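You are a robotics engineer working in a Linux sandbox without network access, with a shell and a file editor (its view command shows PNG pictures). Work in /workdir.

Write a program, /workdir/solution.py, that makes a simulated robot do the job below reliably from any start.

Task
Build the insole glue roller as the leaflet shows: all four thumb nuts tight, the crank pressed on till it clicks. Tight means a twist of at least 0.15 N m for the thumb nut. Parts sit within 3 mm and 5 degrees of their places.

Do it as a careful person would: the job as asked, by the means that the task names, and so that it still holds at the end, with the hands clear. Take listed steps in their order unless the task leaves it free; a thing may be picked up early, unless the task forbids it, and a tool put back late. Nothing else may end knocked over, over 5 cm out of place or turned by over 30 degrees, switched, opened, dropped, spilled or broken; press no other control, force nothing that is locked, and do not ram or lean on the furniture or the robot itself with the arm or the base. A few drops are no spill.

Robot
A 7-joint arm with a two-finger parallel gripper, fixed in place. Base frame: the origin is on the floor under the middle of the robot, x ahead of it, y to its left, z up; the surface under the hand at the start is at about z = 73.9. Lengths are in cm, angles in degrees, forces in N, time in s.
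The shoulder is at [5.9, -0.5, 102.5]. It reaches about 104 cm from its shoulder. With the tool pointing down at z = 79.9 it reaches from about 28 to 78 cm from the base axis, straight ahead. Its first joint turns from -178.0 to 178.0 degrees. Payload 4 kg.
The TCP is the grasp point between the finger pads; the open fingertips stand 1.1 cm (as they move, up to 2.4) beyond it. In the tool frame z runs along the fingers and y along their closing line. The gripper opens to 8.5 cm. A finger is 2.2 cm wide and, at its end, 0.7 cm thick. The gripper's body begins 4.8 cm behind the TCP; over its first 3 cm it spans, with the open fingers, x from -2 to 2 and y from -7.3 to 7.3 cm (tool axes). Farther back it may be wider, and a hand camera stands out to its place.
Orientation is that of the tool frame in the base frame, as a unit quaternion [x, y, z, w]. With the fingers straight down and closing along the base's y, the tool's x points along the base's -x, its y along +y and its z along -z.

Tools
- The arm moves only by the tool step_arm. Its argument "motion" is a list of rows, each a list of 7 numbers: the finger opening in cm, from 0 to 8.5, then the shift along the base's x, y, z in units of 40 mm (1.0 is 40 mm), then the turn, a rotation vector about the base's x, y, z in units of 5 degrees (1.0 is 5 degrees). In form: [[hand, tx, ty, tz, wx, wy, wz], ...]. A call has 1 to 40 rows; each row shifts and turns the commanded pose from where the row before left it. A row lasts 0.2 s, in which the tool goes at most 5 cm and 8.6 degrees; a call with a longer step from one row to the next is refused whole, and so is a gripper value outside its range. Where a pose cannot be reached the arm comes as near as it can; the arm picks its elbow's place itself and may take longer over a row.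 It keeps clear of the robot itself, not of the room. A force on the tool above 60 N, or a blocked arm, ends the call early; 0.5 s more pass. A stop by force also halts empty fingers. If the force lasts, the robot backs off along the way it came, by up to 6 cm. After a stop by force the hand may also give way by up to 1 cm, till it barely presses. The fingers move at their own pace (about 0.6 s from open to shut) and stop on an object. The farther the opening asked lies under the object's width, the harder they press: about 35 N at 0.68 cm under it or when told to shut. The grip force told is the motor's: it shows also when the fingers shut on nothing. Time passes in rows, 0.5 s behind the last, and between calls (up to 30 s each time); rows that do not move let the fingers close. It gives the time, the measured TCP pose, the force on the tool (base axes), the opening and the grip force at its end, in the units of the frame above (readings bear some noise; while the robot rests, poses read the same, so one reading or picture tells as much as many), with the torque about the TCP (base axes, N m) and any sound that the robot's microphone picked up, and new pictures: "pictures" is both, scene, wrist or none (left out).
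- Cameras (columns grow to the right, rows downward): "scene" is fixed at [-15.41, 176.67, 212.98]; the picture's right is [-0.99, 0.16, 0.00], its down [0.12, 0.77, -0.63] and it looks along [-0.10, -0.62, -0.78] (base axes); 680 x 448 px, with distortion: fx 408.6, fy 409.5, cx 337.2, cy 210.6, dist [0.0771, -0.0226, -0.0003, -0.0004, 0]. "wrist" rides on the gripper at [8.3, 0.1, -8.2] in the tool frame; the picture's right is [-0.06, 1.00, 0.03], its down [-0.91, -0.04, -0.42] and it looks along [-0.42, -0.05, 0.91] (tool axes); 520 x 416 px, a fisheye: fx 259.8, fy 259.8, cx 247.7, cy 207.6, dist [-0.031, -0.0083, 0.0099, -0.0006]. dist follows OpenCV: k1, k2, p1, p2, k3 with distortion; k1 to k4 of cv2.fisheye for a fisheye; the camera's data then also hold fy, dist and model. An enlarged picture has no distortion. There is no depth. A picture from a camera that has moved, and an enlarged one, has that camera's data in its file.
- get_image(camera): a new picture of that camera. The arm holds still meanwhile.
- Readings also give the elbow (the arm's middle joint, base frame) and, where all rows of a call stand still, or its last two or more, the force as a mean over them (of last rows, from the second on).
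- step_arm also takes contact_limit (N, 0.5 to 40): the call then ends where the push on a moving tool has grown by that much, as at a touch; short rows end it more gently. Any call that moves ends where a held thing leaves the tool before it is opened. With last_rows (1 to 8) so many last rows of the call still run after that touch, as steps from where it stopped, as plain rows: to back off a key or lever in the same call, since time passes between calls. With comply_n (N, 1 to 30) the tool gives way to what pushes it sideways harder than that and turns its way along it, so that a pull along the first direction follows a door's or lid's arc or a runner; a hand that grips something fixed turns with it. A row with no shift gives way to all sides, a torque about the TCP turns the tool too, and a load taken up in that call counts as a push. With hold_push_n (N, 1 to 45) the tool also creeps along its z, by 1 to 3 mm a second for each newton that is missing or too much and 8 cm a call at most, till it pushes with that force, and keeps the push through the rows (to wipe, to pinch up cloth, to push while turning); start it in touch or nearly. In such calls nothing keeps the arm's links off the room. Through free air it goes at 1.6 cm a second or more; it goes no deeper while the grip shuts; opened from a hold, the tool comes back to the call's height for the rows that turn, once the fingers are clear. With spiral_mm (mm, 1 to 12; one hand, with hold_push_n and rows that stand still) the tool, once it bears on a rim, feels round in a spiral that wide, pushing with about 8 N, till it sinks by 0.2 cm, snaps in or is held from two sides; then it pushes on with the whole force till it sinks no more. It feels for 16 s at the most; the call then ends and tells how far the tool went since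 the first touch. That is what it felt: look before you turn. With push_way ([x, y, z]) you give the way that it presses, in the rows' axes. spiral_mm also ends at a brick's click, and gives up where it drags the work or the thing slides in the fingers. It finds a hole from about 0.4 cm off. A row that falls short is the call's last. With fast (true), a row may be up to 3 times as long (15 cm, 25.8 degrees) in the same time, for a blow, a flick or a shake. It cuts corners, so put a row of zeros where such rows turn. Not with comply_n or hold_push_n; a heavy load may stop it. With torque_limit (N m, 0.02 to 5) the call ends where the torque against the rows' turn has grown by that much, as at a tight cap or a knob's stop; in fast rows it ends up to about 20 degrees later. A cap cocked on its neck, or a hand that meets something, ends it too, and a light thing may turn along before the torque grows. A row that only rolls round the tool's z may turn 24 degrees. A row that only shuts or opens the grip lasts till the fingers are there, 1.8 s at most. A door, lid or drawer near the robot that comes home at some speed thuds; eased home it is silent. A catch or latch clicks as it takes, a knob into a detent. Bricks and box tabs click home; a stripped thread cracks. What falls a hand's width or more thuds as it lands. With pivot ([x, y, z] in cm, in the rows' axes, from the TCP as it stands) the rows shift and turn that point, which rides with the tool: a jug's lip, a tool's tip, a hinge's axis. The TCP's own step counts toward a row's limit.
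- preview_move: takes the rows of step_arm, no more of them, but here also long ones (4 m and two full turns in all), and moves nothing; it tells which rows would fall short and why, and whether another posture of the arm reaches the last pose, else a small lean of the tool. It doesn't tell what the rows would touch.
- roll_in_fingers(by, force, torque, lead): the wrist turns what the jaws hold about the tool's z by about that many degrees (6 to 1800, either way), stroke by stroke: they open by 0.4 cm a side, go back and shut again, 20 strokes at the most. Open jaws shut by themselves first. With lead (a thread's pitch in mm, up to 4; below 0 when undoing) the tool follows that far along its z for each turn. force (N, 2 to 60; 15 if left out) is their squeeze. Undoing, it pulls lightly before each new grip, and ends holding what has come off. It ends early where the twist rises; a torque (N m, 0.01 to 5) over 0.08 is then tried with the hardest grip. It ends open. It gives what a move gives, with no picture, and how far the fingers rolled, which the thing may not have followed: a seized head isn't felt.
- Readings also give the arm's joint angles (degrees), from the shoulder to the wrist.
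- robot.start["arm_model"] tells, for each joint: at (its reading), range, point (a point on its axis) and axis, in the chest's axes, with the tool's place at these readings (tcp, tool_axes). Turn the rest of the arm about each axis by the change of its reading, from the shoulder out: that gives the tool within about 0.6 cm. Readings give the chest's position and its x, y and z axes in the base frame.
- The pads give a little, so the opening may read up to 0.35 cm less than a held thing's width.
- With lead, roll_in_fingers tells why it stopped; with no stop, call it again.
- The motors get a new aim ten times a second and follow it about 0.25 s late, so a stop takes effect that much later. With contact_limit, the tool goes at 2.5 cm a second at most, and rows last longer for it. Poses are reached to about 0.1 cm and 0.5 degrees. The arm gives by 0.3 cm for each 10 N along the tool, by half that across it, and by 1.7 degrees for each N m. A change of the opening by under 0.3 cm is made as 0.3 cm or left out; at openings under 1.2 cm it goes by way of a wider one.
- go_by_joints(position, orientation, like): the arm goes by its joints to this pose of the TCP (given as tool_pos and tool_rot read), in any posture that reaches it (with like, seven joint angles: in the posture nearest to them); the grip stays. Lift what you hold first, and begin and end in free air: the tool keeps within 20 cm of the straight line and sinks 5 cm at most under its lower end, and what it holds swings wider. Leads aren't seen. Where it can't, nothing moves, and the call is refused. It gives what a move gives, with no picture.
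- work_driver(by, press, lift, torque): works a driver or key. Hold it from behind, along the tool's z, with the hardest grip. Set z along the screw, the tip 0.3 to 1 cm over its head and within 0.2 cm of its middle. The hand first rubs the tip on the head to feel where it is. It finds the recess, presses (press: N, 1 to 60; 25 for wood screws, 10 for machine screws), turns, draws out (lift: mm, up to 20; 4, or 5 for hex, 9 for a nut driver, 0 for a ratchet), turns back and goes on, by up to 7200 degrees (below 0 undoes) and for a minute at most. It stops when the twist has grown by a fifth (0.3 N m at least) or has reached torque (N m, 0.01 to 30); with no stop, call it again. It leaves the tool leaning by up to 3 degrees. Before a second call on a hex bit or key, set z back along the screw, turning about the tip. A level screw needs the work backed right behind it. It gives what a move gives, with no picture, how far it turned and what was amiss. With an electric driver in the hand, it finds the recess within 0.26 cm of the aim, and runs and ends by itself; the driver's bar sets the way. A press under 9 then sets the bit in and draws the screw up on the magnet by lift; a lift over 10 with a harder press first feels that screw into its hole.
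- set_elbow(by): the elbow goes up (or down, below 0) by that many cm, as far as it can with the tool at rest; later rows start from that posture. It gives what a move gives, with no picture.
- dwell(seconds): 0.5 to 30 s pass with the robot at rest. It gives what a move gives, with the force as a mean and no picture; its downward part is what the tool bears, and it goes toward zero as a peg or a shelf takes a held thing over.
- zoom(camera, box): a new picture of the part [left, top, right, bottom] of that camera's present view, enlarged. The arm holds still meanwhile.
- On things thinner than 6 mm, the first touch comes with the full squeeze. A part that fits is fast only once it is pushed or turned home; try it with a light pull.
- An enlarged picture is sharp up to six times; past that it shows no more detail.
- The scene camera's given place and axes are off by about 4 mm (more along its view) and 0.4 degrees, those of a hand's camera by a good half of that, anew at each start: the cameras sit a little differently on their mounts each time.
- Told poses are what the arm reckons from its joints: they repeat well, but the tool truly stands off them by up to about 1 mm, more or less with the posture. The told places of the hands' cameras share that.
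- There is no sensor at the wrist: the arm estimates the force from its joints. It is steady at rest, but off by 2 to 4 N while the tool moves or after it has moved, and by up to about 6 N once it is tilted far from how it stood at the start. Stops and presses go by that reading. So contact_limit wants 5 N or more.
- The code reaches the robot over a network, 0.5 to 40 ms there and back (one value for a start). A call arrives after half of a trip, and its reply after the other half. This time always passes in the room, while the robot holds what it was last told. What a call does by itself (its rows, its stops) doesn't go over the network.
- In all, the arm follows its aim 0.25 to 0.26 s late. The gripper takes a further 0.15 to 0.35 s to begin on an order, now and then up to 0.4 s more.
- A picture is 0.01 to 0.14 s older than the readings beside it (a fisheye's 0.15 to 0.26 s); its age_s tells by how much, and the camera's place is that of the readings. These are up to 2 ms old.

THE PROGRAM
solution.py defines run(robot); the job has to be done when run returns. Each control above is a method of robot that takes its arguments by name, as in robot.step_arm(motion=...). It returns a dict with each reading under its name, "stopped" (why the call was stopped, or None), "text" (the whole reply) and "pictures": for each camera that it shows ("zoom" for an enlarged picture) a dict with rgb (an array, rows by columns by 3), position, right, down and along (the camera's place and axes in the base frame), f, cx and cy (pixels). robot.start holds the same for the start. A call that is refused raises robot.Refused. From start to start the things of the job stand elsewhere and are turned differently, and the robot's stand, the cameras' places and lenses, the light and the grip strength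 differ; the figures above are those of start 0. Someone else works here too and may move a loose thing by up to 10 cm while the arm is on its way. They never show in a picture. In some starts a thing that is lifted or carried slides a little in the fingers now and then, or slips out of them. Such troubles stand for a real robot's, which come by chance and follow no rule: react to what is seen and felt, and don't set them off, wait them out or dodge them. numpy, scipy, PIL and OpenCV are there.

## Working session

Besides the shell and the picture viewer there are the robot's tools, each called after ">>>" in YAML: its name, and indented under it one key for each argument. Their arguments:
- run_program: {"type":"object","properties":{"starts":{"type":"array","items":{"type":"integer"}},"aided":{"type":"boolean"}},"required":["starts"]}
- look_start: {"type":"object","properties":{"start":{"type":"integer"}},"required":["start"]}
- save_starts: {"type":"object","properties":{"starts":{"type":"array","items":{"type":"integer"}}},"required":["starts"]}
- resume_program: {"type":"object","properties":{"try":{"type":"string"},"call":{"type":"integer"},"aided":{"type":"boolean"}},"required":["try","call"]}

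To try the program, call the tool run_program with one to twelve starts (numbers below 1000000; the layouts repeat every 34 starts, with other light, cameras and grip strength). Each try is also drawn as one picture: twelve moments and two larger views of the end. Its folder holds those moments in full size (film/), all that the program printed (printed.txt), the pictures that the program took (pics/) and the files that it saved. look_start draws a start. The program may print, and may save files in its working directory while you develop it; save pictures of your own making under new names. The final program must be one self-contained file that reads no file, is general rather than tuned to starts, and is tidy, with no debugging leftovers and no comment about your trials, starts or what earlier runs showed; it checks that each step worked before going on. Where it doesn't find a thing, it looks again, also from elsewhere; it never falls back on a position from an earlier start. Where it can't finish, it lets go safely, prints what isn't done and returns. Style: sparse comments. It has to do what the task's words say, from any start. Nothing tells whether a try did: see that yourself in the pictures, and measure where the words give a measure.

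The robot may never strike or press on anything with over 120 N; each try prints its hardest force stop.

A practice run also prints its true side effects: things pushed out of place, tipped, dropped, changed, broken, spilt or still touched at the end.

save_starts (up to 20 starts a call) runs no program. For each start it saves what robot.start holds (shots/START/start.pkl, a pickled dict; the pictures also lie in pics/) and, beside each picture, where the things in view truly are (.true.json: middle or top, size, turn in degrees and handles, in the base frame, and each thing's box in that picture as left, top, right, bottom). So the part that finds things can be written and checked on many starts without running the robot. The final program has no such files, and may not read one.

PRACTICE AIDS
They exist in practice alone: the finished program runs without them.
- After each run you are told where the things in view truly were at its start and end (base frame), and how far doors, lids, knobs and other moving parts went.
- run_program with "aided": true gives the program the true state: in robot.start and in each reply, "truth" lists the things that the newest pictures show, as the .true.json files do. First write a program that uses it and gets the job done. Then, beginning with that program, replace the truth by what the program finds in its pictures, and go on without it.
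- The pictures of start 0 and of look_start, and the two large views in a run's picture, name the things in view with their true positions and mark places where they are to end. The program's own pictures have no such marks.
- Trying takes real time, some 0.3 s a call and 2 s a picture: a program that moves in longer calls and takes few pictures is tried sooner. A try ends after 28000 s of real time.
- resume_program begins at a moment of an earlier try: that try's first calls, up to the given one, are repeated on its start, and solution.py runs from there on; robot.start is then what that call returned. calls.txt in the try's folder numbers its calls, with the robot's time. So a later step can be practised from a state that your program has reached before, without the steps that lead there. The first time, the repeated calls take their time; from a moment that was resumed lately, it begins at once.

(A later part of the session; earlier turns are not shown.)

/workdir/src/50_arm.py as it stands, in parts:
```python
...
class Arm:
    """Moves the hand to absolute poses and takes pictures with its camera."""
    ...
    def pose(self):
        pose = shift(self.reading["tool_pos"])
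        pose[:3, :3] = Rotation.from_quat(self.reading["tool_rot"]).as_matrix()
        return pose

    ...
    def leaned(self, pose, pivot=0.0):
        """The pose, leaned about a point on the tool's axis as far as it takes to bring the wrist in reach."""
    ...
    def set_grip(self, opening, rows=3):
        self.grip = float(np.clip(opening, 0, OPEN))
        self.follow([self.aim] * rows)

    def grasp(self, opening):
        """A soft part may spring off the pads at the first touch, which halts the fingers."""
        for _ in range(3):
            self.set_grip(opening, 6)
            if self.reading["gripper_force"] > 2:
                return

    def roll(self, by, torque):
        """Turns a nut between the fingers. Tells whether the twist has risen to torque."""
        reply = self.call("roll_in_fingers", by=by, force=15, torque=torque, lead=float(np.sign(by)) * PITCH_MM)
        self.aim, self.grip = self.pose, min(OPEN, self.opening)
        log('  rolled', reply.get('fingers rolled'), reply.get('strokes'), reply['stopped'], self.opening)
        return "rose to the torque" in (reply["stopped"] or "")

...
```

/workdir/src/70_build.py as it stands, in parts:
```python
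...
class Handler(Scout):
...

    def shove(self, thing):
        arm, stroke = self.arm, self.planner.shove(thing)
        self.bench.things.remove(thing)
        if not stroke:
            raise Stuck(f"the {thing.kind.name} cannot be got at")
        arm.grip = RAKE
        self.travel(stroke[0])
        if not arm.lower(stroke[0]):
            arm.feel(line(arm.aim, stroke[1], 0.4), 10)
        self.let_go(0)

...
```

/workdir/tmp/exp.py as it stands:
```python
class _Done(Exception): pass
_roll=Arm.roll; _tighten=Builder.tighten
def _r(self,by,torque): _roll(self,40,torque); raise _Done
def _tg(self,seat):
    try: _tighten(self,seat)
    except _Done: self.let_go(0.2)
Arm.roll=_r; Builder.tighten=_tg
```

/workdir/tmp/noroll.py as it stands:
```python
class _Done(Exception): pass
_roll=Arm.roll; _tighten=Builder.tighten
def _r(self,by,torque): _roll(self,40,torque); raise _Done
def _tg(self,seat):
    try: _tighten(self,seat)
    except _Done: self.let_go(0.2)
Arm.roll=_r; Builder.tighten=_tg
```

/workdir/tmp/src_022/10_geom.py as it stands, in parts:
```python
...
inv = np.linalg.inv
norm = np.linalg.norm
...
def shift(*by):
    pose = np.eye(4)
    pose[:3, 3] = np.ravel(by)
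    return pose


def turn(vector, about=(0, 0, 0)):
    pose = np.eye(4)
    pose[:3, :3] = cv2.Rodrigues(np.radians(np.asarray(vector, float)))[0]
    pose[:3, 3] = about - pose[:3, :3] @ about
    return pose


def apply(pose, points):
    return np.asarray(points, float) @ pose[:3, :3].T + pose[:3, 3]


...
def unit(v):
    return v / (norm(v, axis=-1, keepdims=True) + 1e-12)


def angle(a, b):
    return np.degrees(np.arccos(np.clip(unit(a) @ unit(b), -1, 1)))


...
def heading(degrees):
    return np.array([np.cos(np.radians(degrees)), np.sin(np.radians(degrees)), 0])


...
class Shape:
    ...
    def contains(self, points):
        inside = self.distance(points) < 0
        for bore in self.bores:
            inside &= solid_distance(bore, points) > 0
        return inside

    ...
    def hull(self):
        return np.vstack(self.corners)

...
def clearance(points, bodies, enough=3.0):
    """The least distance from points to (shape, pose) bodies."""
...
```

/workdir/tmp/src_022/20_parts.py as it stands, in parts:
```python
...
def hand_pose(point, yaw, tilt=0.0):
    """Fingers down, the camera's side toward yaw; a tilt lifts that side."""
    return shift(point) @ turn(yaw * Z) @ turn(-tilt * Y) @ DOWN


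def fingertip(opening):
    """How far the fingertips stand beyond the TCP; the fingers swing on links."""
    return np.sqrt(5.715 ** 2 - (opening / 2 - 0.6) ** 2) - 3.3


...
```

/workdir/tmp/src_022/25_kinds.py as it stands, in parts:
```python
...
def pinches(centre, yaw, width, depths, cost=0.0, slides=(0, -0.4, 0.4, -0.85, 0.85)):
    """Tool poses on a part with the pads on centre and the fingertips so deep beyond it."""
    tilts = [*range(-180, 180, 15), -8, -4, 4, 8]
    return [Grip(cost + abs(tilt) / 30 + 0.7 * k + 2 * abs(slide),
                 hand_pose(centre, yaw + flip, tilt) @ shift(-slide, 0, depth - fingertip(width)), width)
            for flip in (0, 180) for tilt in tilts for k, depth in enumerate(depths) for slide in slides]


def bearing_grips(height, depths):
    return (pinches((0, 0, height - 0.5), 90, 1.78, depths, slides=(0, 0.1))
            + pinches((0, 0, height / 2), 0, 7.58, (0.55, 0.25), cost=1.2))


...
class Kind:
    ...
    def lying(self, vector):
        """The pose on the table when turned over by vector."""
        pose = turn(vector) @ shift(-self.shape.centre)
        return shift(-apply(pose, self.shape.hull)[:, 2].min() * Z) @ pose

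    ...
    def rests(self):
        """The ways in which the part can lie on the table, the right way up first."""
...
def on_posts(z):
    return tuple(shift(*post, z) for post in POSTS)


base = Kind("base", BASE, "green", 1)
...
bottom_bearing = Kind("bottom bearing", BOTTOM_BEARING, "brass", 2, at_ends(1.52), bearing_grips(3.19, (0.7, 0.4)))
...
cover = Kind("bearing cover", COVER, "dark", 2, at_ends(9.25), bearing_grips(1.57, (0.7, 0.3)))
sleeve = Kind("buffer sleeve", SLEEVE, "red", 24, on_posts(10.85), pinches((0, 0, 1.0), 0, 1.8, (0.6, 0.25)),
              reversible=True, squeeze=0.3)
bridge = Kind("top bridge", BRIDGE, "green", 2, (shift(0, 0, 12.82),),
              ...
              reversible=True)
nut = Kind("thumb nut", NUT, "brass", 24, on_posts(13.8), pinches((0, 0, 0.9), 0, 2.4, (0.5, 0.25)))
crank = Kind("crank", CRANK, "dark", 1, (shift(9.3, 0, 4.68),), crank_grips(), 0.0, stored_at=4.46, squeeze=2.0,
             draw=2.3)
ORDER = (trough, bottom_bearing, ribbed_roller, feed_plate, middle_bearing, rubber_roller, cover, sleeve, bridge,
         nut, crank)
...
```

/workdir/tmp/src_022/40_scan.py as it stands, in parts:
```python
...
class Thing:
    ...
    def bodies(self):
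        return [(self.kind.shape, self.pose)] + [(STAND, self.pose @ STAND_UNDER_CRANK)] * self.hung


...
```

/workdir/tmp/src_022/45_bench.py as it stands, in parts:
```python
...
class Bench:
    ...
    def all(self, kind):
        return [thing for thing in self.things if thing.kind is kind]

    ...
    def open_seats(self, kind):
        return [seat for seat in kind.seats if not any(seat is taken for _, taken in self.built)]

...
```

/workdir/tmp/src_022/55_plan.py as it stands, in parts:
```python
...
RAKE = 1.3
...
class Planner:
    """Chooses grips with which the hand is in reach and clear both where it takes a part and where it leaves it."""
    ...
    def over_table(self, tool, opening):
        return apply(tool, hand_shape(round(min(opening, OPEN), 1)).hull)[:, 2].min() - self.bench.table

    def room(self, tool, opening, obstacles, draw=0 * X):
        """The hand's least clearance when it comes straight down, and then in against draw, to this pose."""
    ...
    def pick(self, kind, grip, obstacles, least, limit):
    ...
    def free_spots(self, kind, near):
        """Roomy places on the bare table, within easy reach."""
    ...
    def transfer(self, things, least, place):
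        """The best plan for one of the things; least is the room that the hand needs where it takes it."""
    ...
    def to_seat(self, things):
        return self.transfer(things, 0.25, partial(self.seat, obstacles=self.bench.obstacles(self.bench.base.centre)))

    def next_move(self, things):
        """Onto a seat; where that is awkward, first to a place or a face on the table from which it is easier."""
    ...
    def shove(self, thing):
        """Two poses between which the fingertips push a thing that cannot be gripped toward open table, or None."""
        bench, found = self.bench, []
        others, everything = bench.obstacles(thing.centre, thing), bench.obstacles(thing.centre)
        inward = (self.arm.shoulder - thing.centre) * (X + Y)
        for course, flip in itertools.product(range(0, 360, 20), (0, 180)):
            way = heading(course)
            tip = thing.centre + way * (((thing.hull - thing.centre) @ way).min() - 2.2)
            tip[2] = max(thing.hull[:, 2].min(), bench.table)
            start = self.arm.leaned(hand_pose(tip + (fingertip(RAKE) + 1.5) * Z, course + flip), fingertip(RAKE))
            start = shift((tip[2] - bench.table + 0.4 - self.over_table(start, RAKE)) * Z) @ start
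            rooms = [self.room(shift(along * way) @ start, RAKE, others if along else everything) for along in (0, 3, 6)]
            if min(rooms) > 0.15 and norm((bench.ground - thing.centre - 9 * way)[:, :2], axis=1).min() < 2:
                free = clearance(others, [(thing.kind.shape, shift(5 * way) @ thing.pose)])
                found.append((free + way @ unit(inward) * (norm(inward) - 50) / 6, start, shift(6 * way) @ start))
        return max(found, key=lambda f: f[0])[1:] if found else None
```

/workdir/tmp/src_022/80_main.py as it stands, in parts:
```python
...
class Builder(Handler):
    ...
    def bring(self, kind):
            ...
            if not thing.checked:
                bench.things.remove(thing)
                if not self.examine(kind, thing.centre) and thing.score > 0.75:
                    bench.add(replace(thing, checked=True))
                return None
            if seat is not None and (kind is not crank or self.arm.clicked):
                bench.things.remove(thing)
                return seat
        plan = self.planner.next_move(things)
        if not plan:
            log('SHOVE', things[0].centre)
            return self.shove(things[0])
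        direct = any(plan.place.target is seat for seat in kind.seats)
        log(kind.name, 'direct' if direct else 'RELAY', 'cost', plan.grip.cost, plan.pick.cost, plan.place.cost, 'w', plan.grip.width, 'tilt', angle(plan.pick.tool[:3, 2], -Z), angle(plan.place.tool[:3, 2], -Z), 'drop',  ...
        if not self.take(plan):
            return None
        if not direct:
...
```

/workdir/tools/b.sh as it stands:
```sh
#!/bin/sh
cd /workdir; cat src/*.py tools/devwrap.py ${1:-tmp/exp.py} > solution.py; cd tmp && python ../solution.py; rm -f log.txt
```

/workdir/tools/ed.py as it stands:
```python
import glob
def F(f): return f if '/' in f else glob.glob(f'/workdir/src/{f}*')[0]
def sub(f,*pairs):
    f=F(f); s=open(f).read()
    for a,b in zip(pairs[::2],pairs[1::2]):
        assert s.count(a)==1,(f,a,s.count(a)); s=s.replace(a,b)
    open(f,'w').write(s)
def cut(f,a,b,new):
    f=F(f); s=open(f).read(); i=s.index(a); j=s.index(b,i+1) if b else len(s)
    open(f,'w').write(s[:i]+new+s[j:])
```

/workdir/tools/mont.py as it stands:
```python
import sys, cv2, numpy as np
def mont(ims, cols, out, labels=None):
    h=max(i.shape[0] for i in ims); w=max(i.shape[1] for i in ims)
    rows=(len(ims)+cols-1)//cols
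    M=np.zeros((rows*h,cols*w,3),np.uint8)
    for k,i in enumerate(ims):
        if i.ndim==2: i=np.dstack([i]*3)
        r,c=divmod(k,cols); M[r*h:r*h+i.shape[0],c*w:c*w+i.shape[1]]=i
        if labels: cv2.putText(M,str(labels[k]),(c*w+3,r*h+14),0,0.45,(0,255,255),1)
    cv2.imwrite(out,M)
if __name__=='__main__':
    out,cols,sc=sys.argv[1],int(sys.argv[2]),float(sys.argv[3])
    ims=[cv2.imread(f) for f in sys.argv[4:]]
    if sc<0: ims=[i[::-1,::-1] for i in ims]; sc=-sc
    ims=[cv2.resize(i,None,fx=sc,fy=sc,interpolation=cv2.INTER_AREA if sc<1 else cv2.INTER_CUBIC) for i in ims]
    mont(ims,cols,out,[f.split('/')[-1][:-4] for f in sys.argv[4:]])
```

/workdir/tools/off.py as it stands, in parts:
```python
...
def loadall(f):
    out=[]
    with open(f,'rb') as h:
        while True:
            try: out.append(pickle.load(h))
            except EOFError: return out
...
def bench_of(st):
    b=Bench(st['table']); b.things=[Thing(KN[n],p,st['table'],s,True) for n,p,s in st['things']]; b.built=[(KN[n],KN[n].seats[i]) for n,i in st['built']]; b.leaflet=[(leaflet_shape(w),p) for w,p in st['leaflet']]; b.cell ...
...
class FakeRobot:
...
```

```bash
cd /workdir && PYTHONPATH=tools python - <<'EOF'
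from ed import *
cut('50','    def grasp','    def roll','''    def grasp(self, opening):
        """Shuts the fingers till they stand still; on a soft part they rebound for a while."""
        for _ in range(5):
            before = self.opening
            self.set_grip(opening, 4)
            if abs(self.opening - before) < 0.07:
                return

''')
sub('55','    def shove(self','''    def make_room(self, thing):
        """A plan that moves the nearest loose neighbour of a hemmed-in thing aside, or None."""
        points = apply(thing.pose, thing.kind.shape.skin)
        gaps = {other: clearance(points, other.bodies, 6) for other in self.bench.things
                if other is not thing and other.kind.seats and not other.kind.stored_at}
        for other in sorted((other for other in gaps if gaps[other] < 5), key=gaps.get):
            spots = self.free_spots(other.kind, other.centre)
            plan = self.transfer([other], -0.1, partial(self.park, spots=spots, rest=other.kind.rests[0]))
            if plan:
                return plan
        return None

    def shove(self''',
'''free + way @ unit(inward) * (norm(inward) - 50) / 6,''','''free + way @ unit(inward) * max(0, norm(inward) - 60) / 6,''')
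sub('80','plan = self.planner.next_move(things)','plan = self.planner.next_move(things) or self.planner.make_room(things[0])')
sub('25','''def bearing_grips(height, depths):
    return (pinches((0, 0, height - 0.5), 90, 1.78, depths, slides=(0, 0.1))
            + pinches((0, 0, height / 2), 0, 7.58, (0.55, 0.25), cost=1.2))
''','''def top_to_bottom(height, slides=(0,)):
    """Grips that only serve to fetch a part that lies on its side out of a corner."""
    return [grip._replace(pose=shift(height / 2 * Z) @ turn(90 * X) @ grip.pose)
            for grip in pinches((0, 0, 0), 0, height, (0.55, 0.1), 8, slides)]


def bearing_grips(height, depths):
    return (pinches((0, 0, height - 0.5), 90, 1.78, depths, slides=(0, 0.1))
            + pinches((0, 0, height / 2), 0, 7.58, (0.55, 0.25), cost=1.2) + top_to_bottom(height, (0, -2.2, 2.2)))
''')
EOF
cat > tmp/t_mc.py <<'EOF'
exec(open('/workdir/tools/off.py').read())
from scipy.spatial import ConvexHull
def stable(kind):
    pts=rng.uniform(kind.shape.low,kind.shape.high,(20000,3)); com=pts[kind.shape.contains(pts)].mean(0); d=unit(rng.normal(size=3)-Z*.7)
    h=lambda d:((kind.shape.hull-com)@d.T).max(0)
    for s in np.geomspace(.12,.002,150):
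        c=np.vstack([d,unit(d+rng.normal(size=(30,3))*s/2)]); d=c[h(c).argmin()]
    return kind.lying(unit(np.cross(d,-Z))*angle(d,-Z))
def chain(pl,th):
    ch=[]
    for i in range(9):
        p=pl.next_move([th]) or pl.make_room(th)
        if not p:
            s=pl.shove(th); ch.append('shove' if s else 'NONE')
            if not s: break
            way=unit(s[1][:3,3]-s[0][:3,3]); oth=pl.bench.points(th)
            for k in range(24):
                if clearance(oth,[(th.kind.shape,shift(.2*way)@th.pose)])>0: th.pose=shift(.2*way)@th.pose
            continue
        d=any(p.place.target is s for s in th.kind.seats)
        ch.append(f"{'D' if d else 'r' if p.pick.target is th else 'aside'}{angle(p.pick.tool[:3,2],-Z):.0f}/{angle(p.place.tool[:3,2],-Z):.0f}w{p.grip.width}")
        if d: break
        p.pick.target.pose=p.place.target
    return ch
RUNS=sorted(glob.glob('/workdir/runs/02[23]_*/state.pkl'))
def case(seed):
    global rng; rng=np.random.default_rng(seed)
    f=RUNS[rng.integers(len(RUNS))]; s=int(f.split('start')[1].split('/')[0]); st=loadall(f); st=st[rng.integers(len(st))]; b=bench_of(st)
    kind=next(k for k in ORDER if b.open_seats(k))
    if not b.all(kind): return
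    th=b.all(kind)[rng.integers(len(b.all(kind)))]; b.things.remove(th); rest=stable(kind); P=b.points()
    for i in range(400):
        p=th.centre+(b.base.centre-th.centre)*rng.random()**2+rng.normal(size=3)*5; p[2]=b.table; pose=shift(p)@turn(rng.uniform(0,360)*Z)@rest
        if 1.2>clearance(P,[(kind.shape,pose)])>0.05 and clearance(apply(pose,kind.shape.skin),b.bodies())>0.05 and norm(b.ground-p,axis=1).min()<3: break
    else: return
    nb=min(b.things,key=lambda t:clearance(apply(pose,kind.shape.skin),t.bodies,50)); g=clearance(apply(pose,kind.shape.skin),nb.bodies,50)
    th.pose=pose; b.things.append(th); return Planner(Arm(FakeRobot(s%34)),b),th,(nb.kind.name if g<1.5 else 'leaflet',round(float(g),1))
if sys.argv[1]=='480':
    for st in loadall('/workdir/runs/023_start480/state.pkl')[-1:]:
        b=bench_of(st); th=b.all(bottom_bearing)[0]; th.pose=shift(33.12,-26.42,b.table)@turn(-22*Z)@bottom_bearing.rests[1]; print(chain(Planner(Arm(FakeRobot(4)),b),th))
    b=bench_of(loadall('/workdir/runs/023_start400/state.pkl')[-1]); p=Planner(Arm(FakeRobot(26)),b).to_seat(b.all(crank)); print(p and (p.grip.cost,p.pick.cost,p.place.cost,p.grip.width))
elif sys.argv[1].isdigit():
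  T0=time.time()
  for seed in range(int(sys.argv[1]),10**6):
    if time.time()-T0>520: break
    c=case(seed)
    if not c: continue
    t=time.time(); pl,th,nb=c; pose=th.pose; ch=chain(pl,th)
    print(len(ch),seed,th.kind.name,np.round(pose[2,:3],1),'r',round(norm(pose[:2,3]-(6,0))),*nb,*ch,round(time.time()-t),flush=True)
EOF
export OMP_NUM_THREADS=1 OPENBLAS_NUM_THREADS=1; python tmp/t_mc.py 480; (python tmp/t_mc.py 1000 > tmp/mc1.txt 2>&1 &  python tmp/t_mc.py 2000 > tmp/mc2.txt 2>&1; wait); cat tmp/mc[12].txt | cut -d' ' -f1 | sort | uniq -c; grep -hE "NONE|shove|aside|^[4-9]" tmp/mc[12].txt | cut -c1-200
```

```text
['r30/60w3.19', 'D30/60w1.78']
None
     41 1
     26 2
      7 3
      1 4
      1 5
      1 6
1 1041 thumb nut [-0.7  0.7  0. ] r 38 base 0.1 NONE 41
1 1045 thumb nut [-1.  -0.2 -0. ] r 67 leaflet 1.8 NONE 29
4 2009 feed plate [-0.  1. -0.] r 68 base 0.4 shove r0/0w0.18 r30/60w0.18 D0/0w5.28 9
6 2012 feed plate [0. 1. 0.] r 29 buffer sleeve 0.9 aside0/0w1.8 aside0/0w2.4 shove r0/0w0.18 r30/60w0.18 D0/0w5.28 15
5 2020 bearing cover [ 0.  0. -1.] r 71 thumb nut 0.2 r45/45w7.58 r0/0w7.58 r0/0w7.58 r30/60w7.58 D0/0w7.58 21
```

```bash
cd /workdir && PYTHONPATH=tools python - <<'EOF'
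from ed import *
sub('55','for course, flip in itertools.product(range(0, 360, 20), (0, 180)):','for aside, course, flip in itertools.product((0, -1, 1), range(0, 360, 15), (0, 180)):',
'tip = thing.centre + way * (((thing.hull - thing.centre) @ way).min() - 2.2)','tip = thing.centre + way * (((thing.hull - thing.centre) @ way).min() - 2.2) + aside * np.cross(Z, way)',
'free = clearance(others, [(thing.kind.shape, shift(5 * way) @ thing.pose)])','free = clearance(others, [(thing.kind.shape, shift(5 * way) @ thing.pose)]) - abs(aside)')
EOF
cat > tmp/t1.py <<'EOF'
import sys; sys.argv=['','x']
exec(open('/workdir/tmp/t_mc.py').read())
for seed in 1041,1045,2020:
    pl,th,nb=case(seed); print(apply(inv(pl.bench.base.pose),th.centre), len(pl.bench.built)); t=time.time(); print(chain(pl,th),time.time()-t)
EOF
python tmp/t1.py; (echo "SEED=1; P={'*':.3,'ribbed':.15,'rubber':.15,'buffer':.15,'thumb':.2,'crank':.5}; FRAC=.6; HARSH=.3"; cat tmp/drop.py tmp/noroll.py) > tmp/exp.py; sh tools/b.sh; python -c "print([34*k+l for k,l in zip(range(15,40),[0,3,5,7,8,14,16,19,20,28,29,33])])"
```

```text
[-10.88  -2.15   1.21] 18
['NONE'] 44.683812618255615
[-12.61   0.1    1.21] 16
['NONE'] 32.20090436935425
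[-0.43 29.29  0.79] 9
['r45/45w7.58', 'r0/0w7.58', 'r0/0w7.58', 'r30/60w7.58', 'D0/0w7.58'] 19.088964700698853
[510, 547, 583, 619, 654, 694, 730, 767, 802, 844, 879, 917]
```

```bash
cd /workdir && PYTHONPATH=tools python - <<'EOF'
from ed import *
cut('55','        for aside, course','            if min(rooms)','''        for course, yaw, tilt in itertools.product(range(0, 360, 15), range(0, 360, 90), (0, -25, 25)):
            way = heading(course)
            tip = thing.centre + way * (((thing.hull - thing.centre) @ way).min() - 2.2)
            tip[2] = max(thing.hull[:, 2].min(), bench.table)
            start = self.arm.leaned(hand_pose(tip + 1.5 * Z, course + yaw, tilt) @ shift(-reach * Z), reach)
            start = shift((tip[2] - bench.table + 0.4 - self.over_table(start, RAKE)) * Z) @ start
            rooms = (self.room(shift(along * way) @ start, RAKE, others if along else everything) for along in (0, 3, 6))
''')
sub('55','if min(rooms) > 0.15 and norm((bench.ground - thing.centre - 9 * way)[:, :2], axis=1).min() < 2:','if norm((bench.ground - thing.centre - 9 * way)[:, :2], axis=1).min() < 2 and all(r > 0.15 for r in rooms):',
' - abs(aside)',' - abs(tilt) / 50','bench, found = self.bench, []\n        others, ev','bench, reach, found = self.bench, fingertip(RAKE), []\n        others, ev')
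sub('25','pinches((0, 0, 0.9), 0, 2.4, (0.5, 0.25)))','\n           pinches((0, 0, 0.9), 0, 2.4, (0.5, 0.25)) + top_to_bottom(1.48))','on_posts(13.8), \n','on_posts(13.8),\n',
'''on_posts(10.85), pinches((0, 0, 1.0), 0, 1.8, (0.6, 0.25)),
              reversible''','''on_posts(10.85),
              pinches((0, 0, 1.0), 0, 1.8, (0.6, 0.25)) + top_to_bottom(1.93), reversible''')
EOF
sed -i 's/1041,1045,2020/1041,1045,2009/' tmp/t1.py; python tmp/t1.py
```

```text
[-10.88  -2.15   1.21] 18
['r47/0w1.48', 'D60/30w2.4'] 91.51607823371887
[-12.61   0.1    1.21] 16
['NONE'] 90.49589943885803
[-4.24 11.95  2.64] 4
['shove', 'r0/0w0.18', 'r30/60w0.18', 'D0/0w5.28'] 10.010227680206299
```

```bash
cd /workdir && sh tools/b.sh; head -1 tmp/exp.py
```

```text
SEED=1; P={'*':.3,'ribbed':.15,'rubber':.15,'buffer':.15,'thumb':.2,'crank':.5}; FRAC=.6; HARSH=.3
```

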